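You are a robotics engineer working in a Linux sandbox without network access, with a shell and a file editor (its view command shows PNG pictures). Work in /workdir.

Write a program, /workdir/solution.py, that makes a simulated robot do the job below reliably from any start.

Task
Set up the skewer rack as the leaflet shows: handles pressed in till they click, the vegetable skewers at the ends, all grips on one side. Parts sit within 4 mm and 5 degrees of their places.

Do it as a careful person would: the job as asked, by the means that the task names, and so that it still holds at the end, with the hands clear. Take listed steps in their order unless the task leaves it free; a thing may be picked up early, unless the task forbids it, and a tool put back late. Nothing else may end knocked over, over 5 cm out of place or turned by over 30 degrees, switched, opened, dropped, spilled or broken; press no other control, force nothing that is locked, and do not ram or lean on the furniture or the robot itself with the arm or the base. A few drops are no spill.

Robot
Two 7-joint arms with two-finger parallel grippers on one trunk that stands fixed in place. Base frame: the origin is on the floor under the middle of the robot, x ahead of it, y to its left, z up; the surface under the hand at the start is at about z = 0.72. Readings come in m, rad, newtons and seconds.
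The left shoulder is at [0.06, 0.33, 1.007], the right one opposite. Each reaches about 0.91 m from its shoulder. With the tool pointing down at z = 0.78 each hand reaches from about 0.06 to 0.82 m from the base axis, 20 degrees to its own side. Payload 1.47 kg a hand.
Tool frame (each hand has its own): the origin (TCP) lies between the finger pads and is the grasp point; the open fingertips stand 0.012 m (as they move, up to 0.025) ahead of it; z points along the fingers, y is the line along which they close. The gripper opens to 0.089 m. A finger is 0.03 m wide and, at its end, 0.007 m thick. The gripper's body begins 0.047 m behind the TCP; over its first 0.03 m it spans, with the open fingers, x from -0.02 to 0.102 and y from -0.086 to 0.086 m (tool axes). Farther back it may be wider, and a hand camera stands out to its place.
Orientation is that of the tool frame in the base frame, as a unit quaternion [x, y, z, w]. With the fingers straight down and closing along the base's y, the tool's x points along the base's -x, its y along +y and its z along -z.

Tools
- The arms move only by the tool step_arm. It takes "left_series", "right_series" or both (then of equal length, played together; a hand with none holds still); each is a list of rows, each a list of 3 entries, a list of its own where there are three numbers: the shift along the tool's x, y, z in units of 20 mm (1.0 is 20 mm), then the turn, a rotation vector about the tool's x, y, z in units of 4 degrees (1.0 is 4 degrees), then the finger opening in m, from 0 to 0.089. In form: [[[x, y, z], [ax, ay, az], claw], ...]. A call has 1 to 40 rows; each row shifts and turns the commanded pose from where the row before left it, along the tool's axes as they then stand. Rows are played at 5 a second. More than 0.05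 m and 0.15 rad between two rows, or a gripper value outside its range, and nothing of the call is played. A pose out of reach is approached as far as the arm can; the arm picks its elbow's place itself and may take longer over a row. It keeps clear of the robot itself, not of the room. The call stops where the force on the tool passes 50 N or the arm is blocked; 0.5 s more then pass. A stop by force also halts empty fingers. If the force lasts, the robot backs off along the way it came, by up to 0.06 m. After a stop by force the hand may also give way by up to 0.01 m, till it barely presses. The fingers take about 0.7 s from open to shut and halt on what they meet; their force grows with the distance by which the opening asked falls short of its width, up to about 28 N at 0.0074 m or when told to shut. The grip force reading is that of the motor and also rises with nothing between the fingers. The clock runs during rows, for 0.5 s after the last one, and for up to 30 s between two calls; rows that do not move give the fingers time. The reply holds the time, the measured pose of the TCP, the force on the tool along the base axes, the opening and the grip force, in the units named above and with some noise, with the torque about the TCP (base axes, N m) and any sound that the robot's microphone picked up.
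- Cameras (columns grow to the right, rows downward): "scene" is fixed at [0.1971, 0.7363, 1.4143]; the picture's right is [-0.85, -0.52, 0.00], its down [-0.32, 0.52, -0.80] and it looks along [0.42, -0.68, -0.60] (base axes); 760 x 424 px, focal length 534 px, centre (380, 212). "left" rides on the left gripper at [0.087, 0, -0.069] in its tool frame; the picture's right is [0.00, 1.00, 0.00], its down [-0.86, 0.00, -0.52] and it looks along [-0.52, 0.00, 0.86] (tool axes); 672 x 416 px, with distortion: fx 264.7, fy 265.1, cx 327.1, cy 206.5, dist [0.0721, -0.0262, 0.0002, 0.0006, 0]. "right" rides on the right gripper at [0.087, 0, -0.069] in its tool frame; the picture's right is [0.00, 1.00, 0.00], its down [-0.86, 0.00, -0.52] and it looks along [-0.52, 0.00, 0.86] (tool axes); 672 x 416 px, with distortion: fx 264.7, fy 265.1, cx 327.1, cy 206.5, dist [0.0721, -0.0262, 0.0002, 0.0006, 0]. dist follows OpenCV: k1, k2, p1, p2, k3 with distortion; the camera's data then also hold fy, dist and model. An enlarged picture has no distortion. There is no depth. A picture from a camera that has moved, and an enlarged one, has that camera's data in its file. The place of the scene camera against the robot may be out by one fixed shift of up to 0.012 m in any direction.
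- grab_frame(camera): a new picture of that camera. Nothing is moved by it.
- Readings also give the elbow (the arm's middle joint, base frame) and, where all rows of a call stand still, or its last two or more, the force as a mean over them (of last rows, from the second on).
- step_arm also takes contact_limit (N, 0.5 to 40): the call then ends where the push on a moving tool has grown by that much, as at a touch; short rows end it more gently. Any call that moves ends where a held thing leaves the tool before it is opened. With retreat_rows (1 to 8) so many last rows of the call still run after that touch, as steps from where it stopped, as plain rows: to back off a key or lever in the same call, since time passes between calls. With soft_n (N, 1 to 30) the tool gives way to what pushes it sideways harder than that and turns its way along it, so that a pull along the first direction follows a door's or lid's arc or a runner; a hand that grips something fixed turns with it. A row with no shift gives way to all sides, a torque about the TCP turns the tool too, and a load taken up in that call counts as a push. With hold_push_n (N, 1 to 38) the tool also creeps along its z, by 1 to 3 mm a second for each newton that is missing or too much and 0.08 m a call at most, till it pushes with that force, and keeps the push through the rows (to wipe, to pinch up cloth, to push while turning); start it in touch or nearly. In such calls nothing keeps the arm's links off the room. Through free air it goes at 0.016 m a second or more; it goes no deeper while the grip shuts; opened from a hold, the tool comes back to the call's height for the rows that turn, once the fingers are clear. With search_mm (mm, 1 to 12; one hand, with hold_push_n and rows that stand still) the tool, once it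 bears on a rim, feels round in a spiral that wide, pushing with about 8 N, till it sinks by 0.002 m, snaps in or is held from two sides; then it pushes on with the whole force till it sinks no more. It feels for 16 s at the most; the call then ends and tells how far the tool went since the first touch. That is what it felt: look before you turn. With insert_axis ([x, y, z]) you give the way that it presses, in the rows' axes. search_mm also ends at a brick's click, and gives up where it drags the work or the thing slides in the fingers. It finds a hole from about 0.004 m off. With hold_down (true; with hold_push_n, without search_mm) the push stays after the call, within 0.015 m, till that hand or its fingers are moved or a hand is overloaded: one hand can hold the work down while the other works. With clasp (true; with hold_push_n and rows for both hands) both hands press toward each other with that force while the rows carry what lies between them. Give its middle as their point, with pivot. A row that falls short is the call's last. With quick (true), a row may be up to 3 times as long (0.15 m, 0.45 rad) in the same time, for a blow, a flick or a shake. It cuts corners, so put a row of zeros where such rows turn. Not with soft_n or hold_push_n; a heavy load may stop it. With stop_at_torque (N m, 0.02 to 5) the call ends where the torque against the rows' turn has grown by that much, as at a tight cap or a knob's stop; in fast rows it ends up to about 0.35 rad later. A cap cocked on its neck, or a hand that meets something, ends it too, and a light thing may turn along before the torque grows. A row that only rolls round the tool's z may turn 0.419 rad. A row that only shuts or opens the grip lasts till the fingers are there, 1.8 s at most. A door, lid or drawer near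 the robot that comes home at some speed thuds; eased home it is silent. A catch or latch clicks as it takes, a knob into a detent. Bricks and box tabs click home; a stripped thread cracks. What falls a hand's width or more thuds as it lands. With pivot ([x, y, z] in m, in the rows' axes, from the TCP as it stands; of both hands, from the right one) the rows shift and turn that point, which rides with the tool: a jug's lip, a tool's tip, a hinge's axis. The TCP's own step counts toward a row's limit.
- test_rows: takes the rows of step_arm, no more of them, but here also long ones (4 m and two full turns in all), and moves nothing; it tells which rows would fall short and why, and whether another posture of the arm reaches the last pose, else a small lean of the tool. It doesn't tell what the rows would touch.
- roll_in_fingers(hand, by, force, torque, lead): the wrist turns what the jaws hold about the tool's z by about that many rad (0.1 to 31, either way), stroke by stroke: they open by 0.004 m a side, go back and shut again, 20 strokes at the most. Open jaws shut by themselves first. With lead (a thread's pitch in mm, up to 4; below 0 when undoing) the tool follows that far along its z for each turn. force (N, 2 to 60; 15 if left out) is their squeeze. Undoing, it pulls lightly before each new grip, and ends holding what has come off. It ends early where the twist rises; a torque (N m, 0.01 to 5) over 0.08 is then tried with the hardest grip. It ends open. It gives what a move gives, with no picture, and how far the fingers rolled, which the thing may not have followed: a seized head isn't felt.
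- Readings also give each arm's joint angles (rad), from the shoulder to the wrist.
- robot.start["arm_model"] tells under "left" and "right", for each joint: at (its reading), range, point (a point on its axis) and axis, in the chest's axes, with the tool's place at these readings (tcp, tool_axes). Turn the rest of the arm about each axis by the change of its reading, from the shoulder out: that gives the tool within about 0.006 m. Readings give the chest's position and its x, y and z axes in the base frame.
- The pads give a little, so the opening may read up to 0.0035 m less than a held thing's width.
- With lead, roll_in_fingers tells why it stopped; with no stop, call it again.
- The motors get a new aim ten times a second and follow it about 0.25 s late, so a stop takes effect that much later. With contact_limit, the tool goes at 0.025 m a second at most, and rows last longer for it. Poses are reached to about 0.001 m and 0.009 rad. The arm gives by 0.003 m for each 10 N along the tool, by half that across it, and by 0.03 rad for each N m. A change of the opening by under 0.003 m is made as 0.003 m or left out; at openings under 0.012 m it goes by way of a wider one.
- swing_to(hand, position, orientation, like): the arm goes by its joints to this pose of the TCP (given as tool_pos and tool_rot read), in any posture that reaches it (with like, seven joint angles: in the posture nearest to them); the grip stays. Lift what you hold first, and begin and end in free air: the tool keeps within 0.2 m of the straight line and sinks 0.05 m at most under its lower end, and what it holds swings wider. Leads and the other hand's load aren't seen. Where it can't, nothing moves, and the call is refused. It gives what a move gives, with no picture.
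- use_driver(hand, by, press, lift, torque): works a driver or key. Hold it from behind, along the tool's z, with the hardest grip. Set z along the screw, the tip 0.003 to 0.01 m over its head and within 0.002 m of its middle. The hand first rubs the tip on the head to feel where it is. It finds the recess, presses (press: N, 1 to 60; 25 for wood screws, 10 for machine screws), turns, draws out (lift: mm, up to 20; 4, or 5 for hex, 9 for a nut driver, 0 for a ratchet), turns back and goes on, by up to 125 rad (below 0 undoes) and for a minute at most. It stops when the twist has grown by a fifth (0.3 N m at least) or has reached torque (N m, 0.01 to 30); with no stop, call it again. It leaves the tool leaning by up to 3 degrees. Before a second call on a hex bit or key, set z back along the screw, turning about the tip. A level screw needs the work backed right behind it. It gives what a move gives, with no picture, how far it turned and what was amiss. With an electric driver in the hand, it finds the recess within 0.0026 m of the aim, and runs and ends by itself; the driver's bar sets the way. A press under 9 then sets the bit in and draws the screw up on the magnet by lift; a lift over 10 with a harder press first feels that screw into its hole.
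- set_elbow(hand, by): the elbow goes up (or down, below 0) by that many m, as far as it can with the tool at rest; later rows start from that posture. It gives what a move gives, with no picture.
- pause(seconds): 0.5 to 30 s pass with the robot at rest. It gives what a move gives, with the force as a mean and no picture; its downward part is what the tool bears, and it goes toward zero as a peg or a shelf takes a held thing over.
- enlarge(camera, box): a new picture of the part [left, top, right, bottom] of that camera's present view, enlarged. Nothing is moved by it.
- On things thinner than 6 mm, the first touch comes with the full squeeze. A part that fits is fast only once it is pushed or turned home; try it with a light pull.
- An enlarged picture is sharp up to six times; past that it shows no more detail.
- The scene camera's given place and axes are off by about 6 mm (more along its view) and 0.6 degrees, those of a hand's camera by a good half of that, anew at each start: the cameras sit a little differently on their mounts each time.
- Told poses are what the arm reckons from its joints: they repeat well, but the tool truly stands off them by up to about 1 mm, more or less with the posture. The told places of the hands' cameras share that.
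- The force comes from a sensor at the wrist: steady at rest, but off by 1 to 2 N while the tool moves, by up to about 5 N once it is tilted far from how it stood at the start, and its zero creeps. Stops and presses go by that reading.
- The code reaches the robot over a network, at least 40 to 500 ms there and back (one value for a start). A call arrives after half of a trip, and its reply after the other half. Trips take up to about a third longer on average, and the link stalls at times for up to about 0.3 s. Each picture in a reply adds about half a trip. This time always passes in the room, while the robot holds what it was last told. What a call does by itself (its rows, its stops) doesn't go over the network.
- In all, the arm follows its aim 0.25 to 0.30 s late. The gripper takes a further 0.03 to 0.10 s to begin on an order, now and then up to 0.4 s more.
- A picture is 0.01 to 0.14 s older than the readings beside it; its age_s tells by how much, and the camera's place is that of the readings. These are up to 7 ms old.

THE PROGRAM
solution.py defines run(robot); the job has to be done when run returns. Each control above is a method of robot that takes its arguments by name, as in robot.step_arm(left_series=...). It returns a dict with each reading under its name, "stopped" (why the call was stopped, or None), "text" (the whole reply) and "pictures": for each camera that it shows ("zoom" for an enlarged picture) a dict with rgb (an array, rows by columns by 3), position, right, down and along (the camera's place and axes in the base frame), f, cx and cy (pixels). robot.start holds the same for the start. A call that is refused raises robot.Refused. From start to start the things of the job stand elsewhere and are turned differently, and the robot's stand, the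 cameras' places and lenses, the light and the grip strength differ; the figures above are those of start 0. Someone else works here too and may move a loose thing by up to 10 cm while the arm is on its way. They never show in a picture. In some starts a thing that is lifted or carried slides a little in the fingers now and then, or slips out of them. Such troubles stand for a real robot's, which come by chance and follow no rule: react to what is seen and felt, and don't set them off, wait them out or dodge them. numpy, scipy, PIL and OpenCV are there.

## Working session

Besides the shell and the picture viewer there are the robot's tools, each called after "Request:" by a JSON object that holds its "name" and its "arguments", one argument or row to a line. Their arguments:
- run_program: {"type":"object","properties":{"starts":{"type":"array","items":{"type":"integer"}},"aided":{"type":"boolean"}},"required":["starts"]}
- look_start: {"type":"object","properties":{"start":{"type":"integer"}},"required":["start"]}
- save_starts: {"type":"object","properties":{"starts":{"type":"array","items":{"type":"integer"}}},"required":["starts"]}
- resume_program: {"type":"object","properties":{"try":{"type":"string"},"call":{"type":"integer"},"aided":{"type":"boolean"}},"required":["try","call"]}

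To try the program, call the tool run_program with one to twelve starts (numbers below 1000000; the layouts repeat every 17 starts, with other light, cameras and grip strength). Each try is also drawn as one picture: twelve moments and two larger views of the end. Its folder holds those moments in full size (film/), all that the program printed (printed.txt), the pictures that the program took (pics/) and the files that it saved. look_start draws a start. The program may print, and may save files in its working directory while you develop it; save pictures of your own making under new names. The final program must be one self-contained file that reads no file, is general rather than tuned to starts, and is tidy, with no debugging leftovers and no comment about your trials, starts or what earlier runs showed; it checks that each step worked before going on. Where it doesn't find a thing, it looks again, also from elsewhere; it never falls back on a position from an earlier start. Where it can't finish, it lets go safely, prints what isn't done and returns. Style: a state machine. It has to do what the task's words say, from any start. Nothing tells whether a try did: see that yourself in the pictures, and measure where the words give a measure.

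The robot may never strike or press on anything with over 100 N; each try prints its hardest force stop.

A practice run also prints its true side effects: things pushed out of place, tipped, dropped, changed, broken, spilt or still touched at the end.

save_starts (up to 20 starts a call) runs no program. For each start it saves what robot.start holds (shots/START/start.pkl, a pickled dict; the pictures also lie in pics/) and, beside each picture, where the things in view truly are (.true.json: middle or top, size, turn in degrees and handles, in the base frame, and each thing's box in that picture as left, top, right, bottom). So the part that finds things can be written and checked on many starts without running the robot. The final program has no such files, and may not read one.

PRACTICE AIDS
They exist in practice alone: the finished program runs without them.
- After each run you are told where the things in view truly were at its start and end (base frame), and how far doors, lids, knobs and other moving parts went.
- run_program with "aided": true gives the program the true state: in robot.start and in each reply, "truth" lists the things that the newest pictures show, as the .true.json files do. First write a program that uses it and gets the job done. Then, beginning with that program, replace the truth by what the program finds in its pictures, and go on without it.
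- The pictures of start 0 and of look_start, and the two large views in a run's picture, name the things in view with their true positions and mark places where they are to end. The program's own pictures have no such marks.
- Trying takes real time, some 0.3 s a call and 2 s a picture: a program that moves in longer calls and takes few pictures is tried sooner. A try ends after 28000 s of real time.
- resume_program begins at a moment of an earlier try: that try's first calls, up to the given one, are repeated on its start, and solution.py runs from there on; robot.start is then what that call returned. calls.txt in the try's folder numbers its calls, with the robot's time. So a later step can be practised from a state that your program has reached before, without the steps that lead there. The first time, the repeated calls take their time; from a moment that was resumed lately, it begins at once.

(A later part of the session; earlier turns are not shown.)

```bash
cd /workdir && cat src/g_job.py
```

```text
# -------------------------------------------------------------------------------------- the job

@dataclass(frozen=True)
class Handling:
    name: str
    opening: float       # of the fingers on their way to the part
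    release: float       # of the fingers as they let it go
    thickness: float     # what they read while they hold it
    pinch: float         # how far ahead of the TCP they hold it
    mouth: float         # its height over the seat as it meets the rim
    entered: float       # its height over the seat once it is surely past the rim
    lowest: float        # how low the fingers can take it
    slide: np.ndarray    # how far it may lie off in the fingers
    play: np.ndarray     # how far it may sit off its seat

    def is_between(self, arm):
        """Whether the shut fingers read as they do with the part between them."""
        return abs(arm.width - self.thickness) < max(0.0018, 0.25 * self.thickness)


HANDLING = {
    "pan": Handling("drip pan", 0.024, 0.016, 0.003, 0.014, 0.016, 0.011, 0.005,
                    doubt((3, 0.5, 3), (5, 3, 0.7)), doubt(3.7, (3.5, 2.5, 4))),
    "rail": Handling("rail", 0.024, 0.020, 0.003, 0.010, 0.014, 0.008, -0.003,
                     doubt((3, 0.3, 3), (0.7, 3, 0.3)), doubt(3.7, (7, 2.5, 2))),
    "handle": Handling("handle", 0.038, 0.036, 0.0155, 0.006, 0.013, 0.007, -0.003,
                       doubt((2.5, 0.3, 2), (4, 3, 0.7)), doubt(3.7, 5)),
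    **{kind: Handling(f"{kind} skewer", 0.028, 0.026, 0.0107, 0.016, 0.011, 0.008, -0.003,
                      doubt((3, 0.3, 2), (2, 3, 0.7)), doubt((3, 3.7, 5), (20, 3.5, 3))) for kind in SKEWERS}}
FLAT_HANDLING = {"rail": replace(HANDLING["rail"], opening=0.076, release=0.076, thickness=0.059, pinch=0.015),
                 "handle": replace(HANDLING["handle"], opening=0.024, release=0.024, thickness=0.005, pinch=0.018)}
TIPPED = pose(roll=28 * DEG)    # a skewer that has fallen is let go like this, so that its blade tips flat
HOVER = 0.011            # above the rim, while the cameras measure
EASY_REACH = 0.752       # from the left shoulder to the far handle, seen from above
LONGEST_PULL = 0.044     # on the base
SIDEWAYS_GIVE = 0.00022  # how far to yield for each newton
PATIENCE = 8             # setbacks for one step of the leaflet


class Job:
    """The state machine. Each state is a method that returns the next one.

    After calibrate, survey and make_room, each part goes through choose, approach, grasp, carry,
    align, insert, press (handles only), let_go and check. A last survey inspects the skewers before
    finish. A setback leads to recover; too many lead to give_up. A part that has fallen goes through
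    seek and reach instead of approach, and through hand_over if it lay on its side.
    """

    def __init__(self, robot):
        self.bench, self.refusal = Bench(robot), robot.Refused
        self.steps = []                 # the kinds and seats of the leaflet, in its order
        self.part = self.worker = self.hold = self.seat = None
        self.relay = None               # where the other hand takes the part over, and its hold
        self.held = None                # the pose of the part in the tool's frame, while it is held
        self.misses = []                # the tool's poses at which the part could not be taken
        self.tare = np.zeros(3)
        self.last_seen = None           # where a part got lost
        self.surveyed = False           # whether the rack has been surveyed since it was last touched
        self.setbacks = collections.Counter()
        self.approaches = self.insertions = 0

    def run(self):
        state = self.calibrate
        while state is not None:
            try:
                state = state()
            except (Setback, self.refusal) as trouble:
                state = self.set_back(f"{state.__name__}: {trouble}")

    def set_back(self, reason):
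        print(reason)
        self.setbacks[len(self.todo)] += 1
        return self.recover if self.setbacks[len(self.todo)] <= PATIENCE else self.give_up

    @property
    def todo(self):
        filled = [part.seat for part in self.bench.parts]
        return [(kind, seats) for kind, seats in self.steps if not any(seat is each for seat in seats for each in filled)]

    @property
    def handling(self):
        return (FLAT_HANDLING if self.relay else HANDLING)[self.part.kind]

    def place(self, seat):
        """The pose in which the part is to be let go in a seat."""
        return self.bench.base @ seat @ (TIPPED if self.part.fallen and self.part.kind in SKEWERS else pose())

    def aim(self, height=0.0):
        """The tool's pose that has the held part so high over its seat."""
        return raised(self.place(self.seat) @ inverse(self.held), height)

    def take(self, held):
        """Notes how the part lies in the fingers, or that they are empty."""
        self.held = held
        self.worker.cargo = [] if held is None else apply(held, self.part.model.corners)

    def is_holding(self):
        return self.held is not None and self.handling.is_between(self.worker)

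    def keep_hold(self):
        if not self.is_holding():
            raise Setback(f"the {self.handling.name} has left the fingers")

    def sits(self, kind, seat, body):
        """Whether a fitted body shows a part in its seat."""
        return np.all(abs(between(self.bench.base @ seat, body.pose)) < HANDLING[kind].play)

    def calibrate(self):
        for arm in self.bench.arms:
            self.bench.sight_fingers(arm)
        return self.survey

    def survey(self):
        """Measures the base's pose, and whether the skewers and the latest part sit in their seats."""
        bench = self.bench
        if not bench.calibrated:
            arms = bench.arms
        elif self.held is not None:
            arms = [self.worker.other]
        else:
            arms = [bench.right if not self.todo or self.todo[0][0] in SKEWERS else bench.left]
        views = bench.survey(arms)
        self.surveyed = True
        for part in [part for part in bench.parts if part.seat is not None and (part.kind in SKEWERS or part is self.part)]:
            others = [Body(bench.model("base", part), bench.base)]
            body, score = refine(views, part.model, bench.base @ part.seat, 0.8 * HANDLING[part.kind].play, others)
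            if score < FAINT or not self.sits(part.kind, part.seat, body):
                part.seat, part.pose, part.fallen = None, body.pose, True
                return self.set_back(f"survey: the {HANDLING[part.kind].name} is not in its seat")
        if self.held is not None:
            return self.carry
        return self.choose if self.steps else self.make_room

    def make_room(self):
        """Lays out the steps, and draws the base a little closer if its far end is beyond easy reach."""
        bench, arm = self.bench, self.bench.left
        ends = apply(bench.base, [(-HOLE[0], 0, 0), (HOLE[0], 0, 0)])
        excess = np.linalg.norm((ends - arm.shoulder)[:, :2], axis=1).max() - EASY_REACH
        if excess < 0:
            self.steps = leaflet_steps(bench.base, *bench.arms)
            return self.choose
        self.worker, self.surveyed = arm, False
        way = unit((arm.shoulder * (1, 0.45, 1) - bench.base[:3, 3]) * (1, 1, 0))
        hold = bench.base @ min(base_holds(), key=lambda hold: effort(arm, bench.base @ hold)
                                + 3 * abs(np.cross(unit(bench.base[:3, :3] @ hold[:3, 3] * (1, 1, 0)), way)[2]))
        bench.make_way(arm, hold)
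        arm.opening = 0.055
        arm.travel(raised(hold, 0.04))
        if bench.base_has_moved(bench.look(arm)):
            raise Setback("the base is not where it was")
        if arm.feel(hold, 4) and arm.pose[2, 3] > hold[2, 3] + 0.004:
            raise Setback("the fingers met something above the base")
        arm.grip(0)
        self.steps = leaflet_steps(bench.base, *bench.arms)
        arm.nudge(way * min(excess + 0.025, LONGEST_PULL), stride=0.006)
        arm.grip(0.055)
        arm.rise(0.11)
        return self.survey

    def choose(self):
        """Picks the next part, and looks for it if its place is not known."""
        bench, todo = self.bench, self.todo
        if not todo:
            return self.finish if self.surveyed else self.survey
        if bench.holder is None:
            bench.move_holder(bench.locate("holder"))
        kind = todo[0][0]
        spare = [part for part in bench.parts if part.kind == kind and part.seat is None]
        if not spare:
            spare = [Part(kind, frame) for frame in bench.search(kind, sum(wanted == kind for wanted, _ in todo))]
            spare = spare or [Part(kind, pose(*AREAS[FIRST_LOOK[kind]], TABLE), fallen=True)]
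            bench.parts += spare
        if self.part not in spare:
            self.part = min(spare, key=lambda part: (not part.fallen, length(part.pose[:2, 3] - bench.base[:2, 3])))
        self.relay, self.approaches = None, 0
        return self.seek if self.part.fallen else self.approach

    def plan(self):
        """Settles which arm takes the part, how it holds it and which way round it is seated."""
        bench, part, seats, plans = self.bench, self.part, self.todo[0][1], []
        ways, opening, places = holds(part.kind, part.fallen), HANDLING[part.kind].opening, [*map(self.place, seats)]
        around = np.vstack([body.points() for body in bench.fixtures(part) + bench.loose(without=part)])
        beside_seat = np.vstack([around[:0]] + [body.points() for body in bench.rack()])
        for arm in sorted(bench.arms, key=lambda arm: length(part.pose[:3, 3] - arm.shoulder)):
            plans.append((*best_plan(arm, ways, opening, part.pose, places, around, beside_seat, self.misses), arm, None))
            if not part.fallen and np.isfinite(plans[-1][0]):
                break
            if part.fallen and part.kind in FLAT_HANDLING:
                flat = FLAT_HANDLING[part.kind]
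                cost, hold, meeting = best_plan(arm, flat_holds(part.kind), flat.opening, part.pose, meeting_places(arm),
                                                around, around[:0], self.misses)
                if np.isfinite(cost):
                    giver = apply(meeting @ hold, hand_points(flat.thickness))
                    further, second, place = best_plan(arm.other, ways, opening, meeting, places, giver, beside_seat)
                    plans.append((cost + further + 3, hold, place, arm, (meeting, second)))
        cost, self.hold, place, self.worker, self.relay = min(plans, key=lambda plan: plan[0])
        if not np.isfinite(cost):
            raise Setback(f"no arm can take the {self.handling.name} to its seat")
        self.seat = next(seat for seat, each in zip(seats, places) if each is place)

    def seek(self):
        """Looks for a part that has fallen: where it got lost, and then all over the table."""
        bench, part, seats = self.bench, self.part, self.todo[0][1]
        first = apply(part.pose, part.model.middle) if self.last_seen is None else self.last_seen
        for place in [first, *sorted(AREAS.values(), key=lambda area: length(area - first[:2]))]:
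            body = bench.find_fallen(part, place, [part.pose, bench.base @ seats[0]])
            if body is not None:
                part.pose, self.last_seen = body.pose, None
                if part.kind != "handle":
                    part.seat = next((seat for seat in seats if self.sits(part.kind, seat, body)), None)
                return self.reach if part.seat is None else self.survey
        raise Setback(f"the {self.handling.name} is nowhere to be seen")

    def reach(self):
        """Comes down slowly over a part that has fallen."""
        self.plan()
        worker, goal = self.worker, self.part.pose @ self.hold
        self.bench.make_way(worker, goal)
        worker.opening = self.handling.opening
        worker.travel(raised(lead_in(goal), 0.06), slack=0.04)
        if worker.feel(lead_in(goal), 4):
            self.misses.append(goal)
            raise Setback(f"the hand met something above the {self.handling.name}")
        return self.grasp

    def approach(self):
        """Comes down over the part and looks at it from two heights; begins anew if it has been moved."""
        bench, part, views = self.bench, self.part, []
        self.approaches += 1
        if self.approaches > 4:
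            raise Setback(f"the views of the {self.handling.name} do not agree")
        self.plan()
        bench.make_way(self.worker, part.pose @ self.hold)
        self.worker.opening = self.handling.opening
        self.worker.travel(raised(part.pose @ self.hold, 0.11), slack=0.04)
        for height in (0.11, 0.04):
            if views:
                self.worker.go(raised(part.pose @ self.hold, height))
            views.append(bench.look(self.worker, None if height > 0.1 else apply(part.pose, part.model.corners)))
            earlier = part.pose
            bench.track_part(views[-1], part)
            if gap(part.model, earlier, part.pose) > (0.02 if height > 0.1 else 0.008):
                return self.approach
        body = Body(part.model, part.pose, RESTING if part.slot is None else IN_SLOT)
        level = footprint(part.pose) @ LYING[part.kind]
        if gap(part.model, level, part.pose) < 0.004:
            body = Body(part.model, level, doubt((4, 4, 0.4), (0.2, 0.2, 2)))
        fit(views, [body], bench.fixtures(part))
        part.pose = body.pose
        return self.grasp

    def close_on(self, arm, frame, hold, handling):
        """Feels the way to a hold on a part and shuts the fingers; gives the part's pose in the tool's frame."""
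        goal = frame @ hold
        arm.go(lead_in(goal))
        if arm.feel(goal, 4):
            if arm.pose[2, 3] > goal[2, 3] + 0.004:
                raise Setback(f"the fingers met something above the {handling.name}")
            arm.nudge(0.0015 * UP)
        arm.grip(0)
        if not handling.is_between(arm):
            raise Setback(f"the fingers missed the {handling.name}")
        return shifted(inverse(hold), -between(goal, arm.pose)[:3] * (1, 0, 1))

    def grasp(self):
        part = self.part
        self.misses.append(part.pose @ self.hold)
        self.take(self.close_on(self.worker, part.pose, self.hold, self.handling))
        part.slot, self.misses, self.insertions, self.surveyed = None, [], 0, False
        if part.fallen:
            self.worker.go(raised(self.worker.pose, 0.03), stride=0.01)
            self.bench.park(self.worker)
        return self.carry

    def hand_over(self):
        """Holds the part out, and has the other hand take it the way that it can be seated."""
        bench, part, giver, taker = self.bench, self.part, self.worker, self.worker.other
        (meeting, hold), handling = self.relay, HANDLING[part.kind]
        bench.park(taker)
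        giver.travel(meeting @ inverse(self.held), stride=0.03)
        taker.opening, views = handling.opening, []
        try:
            for back in (0.11, 0.05):
                taker.go(giver.pose @ self.held @ hold @ pose(z=-back))
                self.keep_hold()
                views += [bench.look(arm, apply(giver.pose, giver.cargo)) for arm in (giver, taker)]
                pinch = apply(inverse(self.held), self.handling.pinch * Z)
                body = refine(views, part.model, giver.pose @ self.held, doubt(2.5, 5), pivot=pinch)[0]
                self.take(inverse(giver.pose) @ body.pose)
            held = self.close_on(taker, body.pose, hold, handling)
        except Setback:
            taker.grip(handling.opening)
            taker.go(taker.pose @ pose(z=-0.06), slack=0.04)
            raise
        giver.grip(self.handling.release)
        self.take(None)
        self.worker, self.relay, part.pose = taker, None, footprint(part.pose)
        self.take(held)
        giver.go(giver.pose @ pose(z=-0.08), stride=0.02, slack=0.04)
        bench.park(giver)
        bench.park(taker)
        return self.carry

    def post_watcher(self):
        """Brings the free hand to where its camera sees the seat from the side."""
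        watcher, place = self.worker.other, self.bench.base @ self.seat
        watcher.opening = WIDE_OPEN
        target = np.r_[apply(place, self.part.model.corners).mean(axis=0)[:2], TABLE + 0.045]
        for post in side_views(watcher, self.aim(), target, place[:3, 0])[:12]:
            if watcher.can_go(*watcher.route(post)):
                return watcher.travel(post, slack=0.04)
        raise Setback(f"the {watcher.side} arm finds no place to watch from")

    def carry(self):
        """Lifts the part, takes it over the rack and, if the base is still there, down to its seat."""
        bench, worker, part = self.bench, self.worker, self.part
        if self.relay:
            return self.hand_over
        self.post_watcher()
        self.keep_hold()
        if worker.pose[2, 3] < CLEAR_HEIGHT:
            worker.go(raised(worker.pose, 0.03), stride=0.015)
        worker.go(*worker.route(self.aim())[:-1], stride=0.03, slack=0.04)
        self.keep_hold()
        view = bench.look(worker.other, apply(bench.base, bench.model("base").corners))
        if not self.surveyed and bench.base_has_moved(view, [Body(part.model, worker.pose @ self.held)]):
            return self.survey
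        if worker.feel(self.aim(self.handling.mouth + HOVER), 3):
            worker.go(raised(worker.pose, HOVER))
        return self.align

    def measure(self, part):
        """Fits a part near its seat to new pictures from both hands, and gives its support."""
        bench, others = self.bench, self.bench.rack(without=self.part)
        corners = np.vstack([part.corners(), apply(bench.base @ self.seat, part.model.corners)])
        margin = np.vstack([corners + offset for offset in 0.025 * np.vstack([np.eye(3), -np.eye(3)])])
        side, top = views = [bench.look(self.worker.other, margin), bench.look(self.worker, margin)]
        side.slip.spread, top.slip.spread = 3 * POSTURE_DOUBT, 1.5 * POSTURE_DOUBT
        rack, base = Body(bench.model("base", self.part), bench.base, SURVEYED), Body(MODELS["base"], bench.base)
        home_in([side], rack, [part])
        if not self.surveyed and (gap(base.model, rack.pose, base.pose) > 0.008 or support([side], rack, [part]) < FAINT):
            raise Setback("the base is not where it was")
        side.shift(rack.pose, base.pose)
        fit(views, [base], [part, *others], (0.002, 0.001), [side.slip, top.slip])
        home_in(views, part, [base, *others])
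        fit(views, [base, part], others, (0.0015, 0.001, 0.001), [side.slip, top.slip])
        return support(views, part, [base, *others])

    def align(self):
        """Measures how the part lies in the fingers and brings it right over its seat."""
        worker, handling, model = self.worker, self.handling, self.part.model
        for _ in range(4):
            worker.grip(0)
            self.keep_hold()
            part = Body(model, worker.pose @ self.held, handling.slide, apply(inverse(self.held), handling.pinch * Z))
            if self.measure(part) < TRACE:
                raise Setback(f"the {handling.name} does not show in the fingers")
            self.take(inverse(worker.pose) @ part.pose)
            goal = self.aim(handling.mouth + HOVER)
            if gap(model, part.pose, goal @ self.held) < 0.005:
                return self.insert
            worker.go(goal)
        raise Setback(f"the {handling.name} does not come to rest over its seat")

    def height(self):
        return self.worker.pose[2, 3] - self.aim()[2, 3]

    def push(self):
        return self.worker.force - self.tare

    def sink(self, depth):
        """Goes down a little, yielding to what pushes sideways; gives the move."""
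        offset = np.r_[np.clip(self.push()[:2] * SIDEWAYS_GIVE, -0.002, 0.002), -depth]
        self.worker.nudge(offset)
        return offset

    def insert(self):
        """Lowers the part into its seat by feel; if it lands on the rim, lifts it for another look."""
        worker, handling = self.worker, self.handling
        side_step = 0.0012 * np.array([(0, 0, 0), (0, 0, 0), (0, 1, 0), (0, -1, 0), (1, 0, 0), (-1, 0, 0)])[self.insertions % 6]
        offset = (self.bench.base @ self.seat)[:3, :3] @ side_step
        start = shifted(self.aim(handling.mouth + 0.004), offset)
        worker.go(start)
        worker.settle(start, apply(self.held, self.part.model.corners[::2]))
        self.tare, worker.clicked, self.surveyed = worker.force, False, False
        worker.feel(shifted(self.aim(handling.lowest), offset), 2.5, stride=0.002)
        for _ in range(7):
            if self.height() < handling.lowest + 0.006 or self.push()[2] > 6:
                break
            self.sink(0.003)
        self.keep_hold()
        if self.height() < handling.entered:
            return self.press if self.part.kind == "handle" else self.let_go
        self.insertions += 1
        worker.go(raised(worker.pose, 0.008), self.aim(handling.mouth + HOVER), stride=0.008)
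        if self.insertions % 3 == 0:
            raise Setback(f"the {handling.name} does not enter its seat")
        return self.align

    def press(self):
        """Presses the handle down till it clicks."""
        for _ in range(3):
            moves = []
            while not self.worker.clicked and self.push()[2] < 41 and len(moves) < 18:
                moves.append(self.sink(0.0035 if self.push()[2] < 35 else 0.002))
            if moves:
                self.worker.nudge(-0.85 * np.sum(moves, axis=0), stride=0.008)
            if self.worker.clicked:
                return self.let_go
        raise Setback("the handle does not click")

    def let_go(self):
        """Opens the fingers and leaves. The click has told that a handle sits, but the base may have shifted."""
        self.worker.grip(self.handling.release)
        self.take(None)
        self.part.seat = self.seat
        if self.part.kind == "handle":
            self.part = None
        self.worker.rise(0.11)
        return self.survey if self.part is None else self.check

    def check(self):
        """Looks whether the part sits in its seat."""
        body = Body(self.part.model, self.bench.base @ self.seat, 0.8 * self.handling.play)
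        if self.measure(body) < FAINT or not self.sits(self.part.kind, self.seat, body):
            raise Setback(f"the {self.handling.name} does not seem to sit in its seat")
        self.part = None
        return self.choose

    def recover(self):
        """Keeps a part that is still held, or else clears the hand; then takes stock of the rack."""
        worker = self.worker
        if self.held is not None and not self.is_holding():
            self.part.fallen, self.last_seen = True, apply(worker.pose @ self.held, self.part.model.middle)
            self.take(None)
        if self.held is None and worker is not None and worker.pose[2, 3] < CLEAR_HEIGHT + 0.06:
            worker.grip(worker.opening or min(worker.width + 0.016, WIDE_OPEN))
            worker.rise(0.11)
        return self.survey

    def give_up(self):
        """Puts a part that is still held back where it came from."""
        try:
            if self.is_holding():
                worker, goal = self.worker, self.part.pose @ inverse(self.held)
                worker.travel(raised(goal, 0.03), stride=0.03)
                worker.feel(raised(goal, -0.01), 5)
                worker.grip(self.handling.release)
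                self.take(None)
                worker.rise(0.11)
        except (Setback, self.refusal) as trouble:
            print(f"give_up: {trouble}")
        return self.finish

    def finish(self):
        for arm in self.bench.arms:
            try:
                self.bench.park(arm)
            except (Setback, self.refusal) as trouble:
                print(f"finish: {trouble}")
        missing = [HANDLING[kind].name for kind, _ in self.todo] if self.steps else ["all parts"]
        print("Not in place: " + ", ".join(missing) if missing else "The skewer rack is set up.")
        return None


def run(robot):
    Job(robot).run()
```

```bash
cd /workdir && cat src/f_bench.py src/e_plan.py src/e2_views.py
```

```text
# ------------------------------------------------------------------------- what is on the table

SKEWERS = ("lamb", "vegetable")
AREAS = {"middle": (0.60, 0.03), "left": (0.68, 0.33), "right": (0.62, -0.29)}
FIRST_LOOK = {"base": "middle", "holder": "left", "pan": "left", "lamb": "right", "vegetable": "right"}
LYING = collections.defaultdict(pose, {kind: pose(z=0.017) for kind in SKEWERS})
FALLEN = {"pan": ((0, -12, 12), (0, 12, 24), 0.04),      # pitches and rolls in degrees, and the greatest height
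          "rail": ((0,), (0, 24, 46, 68, 90, 110), 0.04),
          "handle": ((0, -25, 25), (0, 30, 60, 88, 115), 0.04),
          **{kind: ((0, -8, 8, -16, 16, -25, 25), (0,), 0.07) for kind in SKEWERS}}
CLEAR, FAIR, FAINT = 0.62, 0.45, 0.32        # support for a thing that is surely, probably or possibly there
TRACE = 0.24                                 # support for a thing that the fingers feel
FOUND = 0.4                                  # credit for a fallen part
MOUNT_DOUBT = doubt((3, 3, 8), 0.4)
POSTURE_DOUBT = doubt(0.4, 0.08)             # of a camera, between two postures of its arm
ROUGH = doubt((5, 5, 10), (0.6, 0.6, 3))     # of a thing seen by a camera whose mount is not known yet
RESTING = doubt((4, 4, 1.5), (0.5, 0.7, 2))
SURVEYED = doubt(1.5, 0.15)
IN_SLOT = doubt((1.5, 1.2, 0.7), (2, 0.4, 0.7))


@dataclass(eq=False)
class Part:
    kind: str
    pose: np.ndarray
    slot: np.ndarray = None    # its pose in the holder, as long as it stands there
    seat: np.ndarray = None    # its pose on the base, once it is there
    fallen: bool = False       # whether it may lie anyhow

    @property
    def model(self):
        return MODELS[self.kind]


def apart(first, second):
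    """Whether two sightings are of different things."""
    return length(np.subtract(*(apply(thing.pose, thing.model.middle) for thing in (first, second)))) > 0.02


class Bench:
    """What is known of the things on the table, and the ways of looking for them."""

    def __init__(self, robot):
        self.robot = robot
        self.left, self.right = self.arms = Arm(robot, "left"), Arm(robot, "right")
        self.left.other, self.right.other = self.right, self.left
        self.mounts = {arm: Body(None, np.eye(4), MOUNT_DOUBT) for arm in self.arms}
        self.calibrated = False
        self.base = self.holder = None
        self.parts = [Part(kind, None, slot) for kind, slots in STOWED.items() for slot in slots]

    def rack(self, without=None):
        """The bodies of the parts that sit on the base."""
        return [Body(part.model, self.base @ part.seat) for part in self.parts if part.seat is not None and part is not without]

    def model(self, kind, without=None):
        """The looks of a thing; the base and the holder with the parts that are on them."""
        if kind not in ("base", "holder"):
            return MODELS[kind]
        model = Model(MODELS[kind].period).include(MODELS[kind], pose())
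        for part in self.parts:
            place = part.seat if kind == "base" else part.slot
            if place is not None and part is not without:
                model.include(part.model, place)
                model.period = max(model.period, part.model.period)
        return model

    def fixtures(self, without=None):
        return [Body(self.model("base", without), self.base), Body(self.model("holder", without), self.holder)]

    def loose(self, without=None):
        """The bodies of the parts that lie about."""
        return [Body(part.model, part.pose) for part in self.parts
                if part.slot is None and part.seat is None and part is not without]

    def move_holder(self, frame):
        self.holder = footprint(frame)
        for part in self.parts:
            if part.slot is not None:
                part.pose = self.holder @ part.slot

    def look(self, arm, points=None):
        """A picture from a hand's camera, enlarged as far as it still shows the points."""
        lens = self.robot.start["pictures"][arm.side]
        size = np.array(lens["rgb"].shape[1::-1])
        low, high = np.zeros(2), size
        if points is not None:
            local = (apply(inverse(arm.pose), points) - CAMERA_PLACE) @ CAMERA_AXES
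            pixels = lens["f"] * local[:, :2] / np.maximum(local[:, 2:], 0.03) + (lens["cx"], lens["cy"])
            low, high = np.clip([pixels.min(axis=0) - 22, pixels.max(axis=0) + 22], 0, size)
        half = size / 2 * np.clip(np.max((high - low) / size), 0.25, 1)
        middle = np.clip((low + high) / 2, half, size - half)
        reply = self.robot.enlarge(camera=arm.side, box=np.round([*middle - half, *middle + half]).astype(int).tolist())
        hands = [Body(hand_model(each.width, with_camera=each is not arm), each.pose) for each in self.arms]
        return View(reply["pictures"]["zoom"], self.mounts[arm], hands)

    def park(self, arm):
        goal = view_from_above(arm, np.array([0.52, arm.sign * 0.38, TABLE]), 0.36, -arm.sign * 90 * DEG)
        if arm.flipped:
            arm.swing(goal)
        else:
            arm.travel(goal, slack=0.05)

    def make_way(self, arm, goal):
        """Parks the other arm if it is near the place where this one is going, and rights a flipped wrist."""
        other = arm.other
        spans = apply(goal, HAND_OUTLINE)[:, None] - apply(other.pose, np.vstack([HAND_OUTLINE, *other.cargo]))
        if np.linalg.norm(spans[..., :2], axis=2).min() < 0.12 or arm.sign * (other.pose[1, 3] - goal[1, 3]) > 0:
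            self.park(other)
        if arm.flipped:
            self.park(arm)

    def look_down(self, arm, target, distance, twist, lean=0.0, points=None):
        goal = view_from_above(arm, target, distance, arm.sign * twist, lean)
        self.make_way(arm, goal)
        arm.opening = WIDE_OPEN
        arm.travel(goal, slack=0.06)
        return self.look(arm, points)

    def sight_fingers(self, arm):
        """Tells where a camera sits on its hand from how it sees the fingertips, over three backgrounds."""
        views = []
        for twist in (-30, -60, -90):
            view = self.look_down(arm, np.r_[AREAS[arm.side], TABLE] - 0.1 * X, 0.36, twist * DEG)
            view.told, view.hands = inverse(arm.pose) @ view.told, []
            views.append(view)
        tips, score = refine(views, MODELS["fingertips"], pose(), doubt(3, 0))
        if score > FAIR:
            lens = views[0].told
            self.mounts[arm] = Body(None, inverse(tips.pose @ lens) @ lens, doubt(0.3, 0.4), apply(inverse(lens), 0.003 * Z))

    def is_loose(self, view, body, kind):
        """Whether a sighting is of its kind rather than of a like one, and not of a part on the base."""
        if kind in SKEWERS and kind != max(SKEWERS, key=lambda name: support([view], Body(MODELS[name], body.pose))):
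            return False
        return all(apart(body, other) for other in self.rack() if other.model is body.model)

    def search(self, kind, count=1, around=None, spread=RESTING):
        """Looks down on one part of the table after another; gives the poses at which the kind is seen."""
        first = AREAS[FIRST_LOOK[kind]] if around is None else tuple(around[:2])
        areas = sorted(set(AREAS.values()) - {first}, key=lambda area: length(np.subtract(area, first)))
        model, others = self.model(kind), [] if kind in ("base", "holder") else self.fixtures()
        enough = FAIR if len(model.boxes) > len(MODELS[kind].boxes) else CLEAR - 0.07
        for area, twist in [(first, -90), (first, 0), (first, 90)] + [(area, twist) for area in areas for twist in (-90, 0)]:
            arm, target = self.left if area[1] > -0.05 else self.right, np.r_[area, TABLE]
            view, found = self.look_down(arm.other if len(arm.cargo) else arm, target, 0.42, twist * DEG), []
            frames = sweep([view], model, [LYING[kind]], target, 0.27, count + 3)
            for body, score in sorted((refine([view], model, frame, spread, others) for frame in frames), key=lambda entry: -entry[1]):
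                if score > enough and self.is_loose(view, body, kind) and all(apart(body, other) for other in found):
                    found.append(body)
            if found:
                return [body.pose for body in found[:count]]
        return []

    def locate(self, kind, **options):
        for frame in self.search(kind, **options):
            return frame
        raise Setback(f"no {kind} is to be seen")

    def find_fallen(self, part, place, guesses):
        """Looks from three sides, then closer, for a part that may lie anyhow near a place; its body or None."""
        model, (pitches, rolls, top) = part.model, FALLEN[part.kind]
        turns = [pose(pitch=pitch * DEG, roll=roll * DEG) for pitch, roll in itertools.product(pitches, rolls)]
        attitudes = [raised(turn, -apply(turn, model.corners)[:, 2].min()) for turn in turns]
        shake = doubt((12, 2, 4), (0, 6, 2)) if part.kind in SKEWERS else doubt(3, (20, 10, 4))
        stowed = [Body(other.model, other.pose) for other in self.parts if other.slot is not None]
        twins = [body for body in stowed + self.rack() + self.loose(without=part)
                 if length(body.model.corners - model.corners) < 0.001]
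        views, frames = [], list(guesses)
        for distance, radius, grain in ((0.33, 0.15, 0.008), (0.27, 0.035, 0.005)):
            arm, target = self.left if place[1] > -0.05 else self.right, np.r_[place[:2], TABLE + 0.025]
            points = target + (radius + length(model.corners[0] - model.middle)) * np.array([X, Y, -X, -Y])
            views += [self.look_down(arm, target, distance, twist * DEG, lean * DEG, points)
                      for twist, lean in ((-110, 20), (0, 0), (110, 20))]
            frames += sweep(views[-3:], model, attitudes, target, radius, 12, np.arange(0, top, 1.7 * grain), grain)
            body, score = likeliest(views, model, frames, shake, self.fixtures(), twins)
            place, frames = apply(body.pose, model.middle), [body.pose, *guesses]
        return body if score > FOUND and self.is_loose(views[-1], body, part.kind) else None

    def track(self, view, kind, frame, spread=RESTING, others=(), enough=FAIR):
        """Where a view shows a thing: where it was, or else somewhere around; None if it is not seen."""
        model = self.model(kind)
        best, score = refine([view], model, frame, spread, others)
        if score < CLEAR or kind == "pan":
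            for found in sweep([view], model, [inverse(footprint(frame)) @ frame], apply(frame, model.middle), 0.13, 3):
                body, rival = refine([view], model, turned_like(found, frame, model), np.maximum(spread, RESTING), others)
                if rival > score + (0.01 if kind == "pan" else 0.05) and self.is_loose(view, body, kind):
                    best, score = body, rival
        return best.pose if score > enough and self.is_loose(view, best, kind) else None

    def track_part(self, view, part):
        """Brings a part's pose up to date from a close view."""
        if part.slot is not None:
            found = self.track(view, "holder", self.holder, enough=FAINT)
            if found is None:
                self.holder = None
                raise Setback("the holder is not where it was")
            self.move_holder(found)
            body, score = refine([view], part.model, part.pose, IN_SLOT, self.fixtures(part))
            found = body.pose if score > FAINT else None
        else:
            found = self.track(view, part.kind, part.pose, RESTING, self.fixtures(part))
        if found is None:
            part.slot, part.fallen = None, True
            if part.kind not in STOWED:
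                self.parts.remove(part)
            raise Setback(f"the {part.kind} is not where it was")
        part.pose = found
        self.parts = [other for other in self.parts if other is part or other.kind != part.kind
                      or other.seat is not None or apart(part, other)]

    def base_has_moved(self, view, others=()):
        found = self.track(view, "base", self.base, SURVEYED, others, FAINT)
        return found is None or gap(MODELS["base"], footprint(found), self.base) > 0.007

    def survey(self, arms):
        """Finds the base and views it from three sides with each arm; gives the views.

        The first survey also tells how the cameras sit on the hands.
        """
        spread, views = RESTING if self.calibrated else 1.5 * ROUGH, []
        found = self.locate("base", around=None if self.base is None else self.base[:3, 3], spread=spread)
        found = footprint(found if self.base is None else turned_like(found, self.base, MODELS["base"]))
        base = Body(MODELS["base"], found, doubt((20, 20, 0.3), (0.05, 0.05, 10)))
        self.base = found
        for arm, (twist, lean) in itertools.product(arms, ((-115, 0), (0, 25), (115, 0))):
            view = self.look_down(arm, raised(found, BASE[2])[:3, 3], 0.27, twist * DEG, lean * DEG, apply(found, self.model("base").corners))
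            seen = self.track(view, "base", found, spread, enough=FAINT)
            if seen is None or gap(base.model, seen, found) > 0.04:
                raise Setback("the base is not where it was")
            view.slip.spread = POSTURE_DOUBT
            view.shift(seen, found)
            views.append(view)
        mounts = [] if self.calibrated else list(self.mounts.values())
        fit(views, [base], self.rack(), (0.003, 0.003, 0.002, 0.001, 0.001), [*mounts, *(view.slip for view in views)])
        if any(length(view.slip.departure() / POSTURE_DOUBT) > 8 for view in views) or support(views, base, self.rack()) < FAIR:
            for mount in mounts:
                mount.pose = mount.guess
            raise Setback("the views of the base do not agree")
        self.base, self.calibrated = footprint(base.pose), True
        return views
# -------------------------------------------------------------------------- how to hold a part

def wall_hold(x, y, top, depth, flip, pitch):
    """The tool's pose on an upright wall; the pads' lowest corner is this deep below its top."""
    frame = pose(x, y, top - depth + PAD_HALF_WIDTH * abs(np.sin(pitch)), flip, 0, np.pi)
    return frame @ pose(x=0.4 * depth * np.sin(pitch), pitch=pitch) @ pose(z=-FINGERTIP)


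def bar_hold(x, z, overlap, flip, pitch, roll):
    """The tool's pose on a level bar; the fingertips reach this far past its axis."""
    return pose(x, 0, z, flip, 0, np.pi + roll) @ pose(pitch=pitch) @ pose(z=overlap - FINGERTIP)


def holds(kind, fallen):
    """The ways to hold a part for seating it, as (cost, pose of the tool in the part's frame).

    A part that has fallen may call for awkward ones.
    """
    flips, found = (0.0, np.pi), []
    if kind == "pan":
        for side, flip, pitch, x in itertools.product((-1, 1), flips, range(0, 45, 5), (0, 0.02, 0.04)):
            depth = 0.017 + 0.005 * np.sin(pitch * DEG)
            hold = wall_hold(-x * np.cos(flip), side * 0.057, PAN[2], depth, flip, pitch * DEG)
            found.append(((pitch / 25) ** 2 + (x / 0.025) ** 2, hold))
    elif kind == "rail":
        for flip, pitch, x in itertools.product(flips, range(-10, 40, 5), (0, -0.03, 0.03) if fallen else (0,)):
            found.append(((pitch / 20) ** 2 + (x / 0.03) ** 2, wall_hold(x, 0, RAIL[2], 0.029, flip, pitch * DEG)))
    elif kind == "handle":
        for flip, pitch, roll in itertools.product(flips, range(-10, 25, 5), range(-30, 35, 5)):
            hold = bar_hold(0, HANDLE_GRIP_HEIGHT, 0.019, flip, pitch * DEG, roll * DEG)
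            found.append(((pitch / 15) ** 2 + (roll / 15) ** 2, hold))
    else:
        for flip, pitch, roll in itertools.product(flips[:1 + fallen], range(-16 * fallen, 20, 4), range(-16, 20, 4)):
            overlap = 0.009 - PAD_HALF_WIDTH * abs(np.sin(pitch * DEG)) - 0.018 * abs(np.sin(roll * DEG))
            if overlap > 0.0038:
                hold = bar_hold(0.002, 0, overlap, flip, pitch * DEG, roll * DEG)
                found.append(((pitch / 12) ** 2 + (roll / 12) ** 2 + flip, hold))
    return sorted(found, key=lambda entry: entry[0])


def flat_holds(kind):
    """The ways to pick up what lies on its side: a rail by its edges, a handle by a post."""
    found = []
    for face, flip, side in itertools.product((-1, 1), (0, np.pi), (-1, 1)):
        onto = pose(roll=face * np.pi / 2) @ pose(yaw=flip)
        if kind == "rail":
            found.append((0.0, pose(side * 0.03, 0, RAIL[2] / 2) @ onto @ pose(z=-0.0135)))
        else:
            for pitch, roll in itertools.product((-20, 0, 20), (-25, 0, 25)):
                lean = pose(yaw=np.pi / 2, roll=roll * DEG) @ pose(pitch=pitch * DEG)
                hold = pose(side * HOLE[1], 0, 0.035) @ onto @ lean @ pose(z=0.007 - FINGERTIP)
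                found.append(((pitch / 20) ** 2 + (roll / 20) ** 2, hold))
    return found


def meeting_places(giver):
    """Poses in the air at which a part leans toward the arm that is to take it over."""
    return [pose(0.46, 0, TABLE + 0.19, yaw * DEG, 0, giver.sign * 45 * DEG) @ pose(yaw=flip)
            for yaw, flip in itertools.product((0, -20, 20), (0, np.pi))]


def base_holds():
    """The ways to take the base by one of its walls."""
    sides = [wall_hold(0, y, BASE[2], 0.011, flip, pitch * DEG)
             for y, flip, pitch in itertools.product((-SLOT_Y, SLOT_Y), (0, np.pi), (0, 10))]
    ends = [pose(x, yaw=np.pi / 2) @ wall_hold(0, 0, BASE[2], 0.011, flip, 0)
            for x, flip in itertools.product((-0.122, 0.122), (0, np.pi))]
    return sides + ends


def leaflet_steps(base, left, right):
    """The parts in the leaflet's order, each with the poses on the base that it may have.

    Of two like parts the far one comes first, and the skewers' grips face the right arm.
    """
    def far_first(points, arm):
        return sorted(points, key=lambda point: -length(apply(base, point) - arm.shoulder))

    floor, flips = RECESS[2], (0, np.pi)
    steps = [("pan", [pose(0, 0, floor, flip) for flip in flips])]
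    for point in far_first([(0, -SLOT_Y, floor), (0, SLOT_Y, floor)], left):
        steps.append(("rail", [pose(*point, flip) for flip in flips]))
    for point in far_first([(-HOLE[0], 0, 0.009), (HOLE[0], 0, 0.009)], left):
        steps.append(("handle", [pose(*point, flip - np.pi / 2) for flip in flips]))
    side = far_first([-Y, Y], right)[1][1]
    for kind, notches in (("lamb", NOTCHES[1:-1]), ("vegetable", (NOTCHES[0], NOTCHES[-1]))):
        for point in far_first([(x, side * np.mean(FOOD), 0.058) for x in notches], right):
            steps.append((kind, [pose(*point, -side * np.pi / 2)]))
    return steps


def lead_in(goal):
    """The pose from which the open fingers slide onto a hold, as nearly from above as they can."""
    return shifted(goal, 0.032 * unit(UP - goal[2, 1] * goal[:3, 1]))


def effort(arm, frame):
    """The strain of working at a pose and just above it."""
    return max(arm.strain(frame), arm.strain(raised(frame, 0.08))) if frame[2, 2] < -0.5 else np.inf


def crowding(hand, frame, obstacles):
    """A cost for how many points of the obstacles, and of the table, lie within the hand at a pose."""
    lowest = min(apply(frame, list(itertools.product(*box.T)))[:, 2].min() for box in hand.boxes)
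    return 2 * np.sqrt(Body(hand, frame).contains(obstacles, 0.001).sum()) + 1000 * max(0.0, TABLE - lowest)


def hand_points(opening):
    """Points all through a gripper and a little around it."""
    boxes = hand_model(opening, with_camera=True).boxes + np.array([[-0.004], [0.004]])
    return np.array([point for box in boxes for point in itertools.product(
        *(np.linspace(low, high, int((high - low) / 0.012) + 2) for low, high in box.T))])


def best_plan(arm, ways, opening, source, places, around_source, around_places, misses=()):
    """The cost of the best way to take a part from its source to one of the places, its hold and that place.

    It shuns the tool's poses at which the part has been missed before.
    """
    hand, plans = hand_model(opening, with_camera=True), [(np.inf, None, None)]
    for cost, hold in ways:
        grasp = source @ hold
        cost += effort(arm, grasp) + sum(3 for miss in misses if length(between(miss, grasp) / doubt(15, 12)) < 1)
        if np.isfinite(cost):
            cost += crowding(hand, grasp, around_source)
            for place in places:
                strain = effort(arm, place @ hold) + 0.1 * abs(arm.twist(place @ hold) - arm.twist(grasp))
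                if np.isfinite(strain):
                    plans.append((cost + strain + crowding(hand, place @ hold, around_places), hold, place))
    return min(plans, key=lambda plan: plan[0])
# ------------------------------------------------------------------------------ where to look from

CAMERA_PLACE = np.array([0.087, 0.0, -0.069])    # in the tool's frame
CAMERA_AXES = np.array([[0, 1, 0], [-0.856, 0, -0.517], [-0.517, 0, 0.856]]).T
SIGHT_ANGLES = np.array([22, 36, 50]) * DEG      # from the tool's z, across what the fingers leave free


def sighted(orientation, target, distance, angle=SIGHT_ANGLES[0]):
    """The tool's pose, turned as given, from which its camera has the target in clear sight."""
    frame, sight = orientation.copy(), np.array([-np.sin(angle), 0.0, np.cos(angle)])
    frame[:3, 3] = target - orientation[:3, :3] @ (CAMERA_PLACE + distance * sight)
    return frame


def view_from_above(arm, target, distance, twist, lean=0.0):
    """A pose that looks down on the target, leaning outward as asked or as the reach needs."""
    span = target - arm.shoulder
    bearing = np.arctan2(span[1], span[0])
    across = np.array([np.sin(bearing), -np.cos(bearing), 0.0])
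    for angle in sorted(np.arange(0, 56, 5) * DEG, key=lambda angle: abs(angle - lean)):
        frame = sighted(tool_pose(target, across * angle, bearing + np.pi + twist), target, distance)
        if arm.strain(frame) < 0.6:
            return frame
    raise Setback(f"the {arm.side} arm cannot look at that place")


def side_views(arm, work, target, along):
    """Poses that watch, from the arm's own side, a tool at work on a part lying along a direction; best first."""
    worker, found = apply(work, HAND_OUTLINE), []
    azimuths, spins = arm.sign * np.arange(40, 170, 10) * DEG, np.arange(-80, 100, 20) * DEG
    for azimuth, elevation, spin, angle in itertools.product(azimuths, (40 * DEG, 48 * DEG), spins, SIGHT_ANGLES):
        orientation = pose(yaw=azimuth + np.pi, pitch=elevation, roll=spin) @ pose(pitch=angle + np.pi / 2)
        end_on = abs(np.cos(azimuth) * along[0] + np.sin(azimuth) * along[1])
        for distance in (0.30, 0.35, 0.40):
            frame = sighted(orientation, target, distance, angle)
            outline = apply(frame, HAND_OUTLINE)
            wrist = frame[:3, 3] - WRIST_BEHIND * frame[:3, 2]
            room = np.linalg.norm(outline[:, None, :2] - worker[None, :, :2], axis=2).min()
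            if (outline[:, 2].min() < CLEAR_HEIGHT + 0.015 or outline[:, 0].max() > 0.8 or room < 0.08
                    or arm.sign * wrist[1] < 0.15 or arm.stretch(frame) < 0.28):
                continue
            way = length(frame[:3, 3] - arm.pose[:3, 3]) + 0.1 * abs(arm.twist(frame) - arm.twist(arm.pose))
            found.append((3 * end_on ** 4 + arm.strain(frame) + 0.3 * abs(np.sin(spin)) + 0.5 * angle + 5 * distance + way, frame))
    return [frame for cost, frame in sorted(found, key=lambda entry: entry[0]) if np.isfinite(cost)]
```

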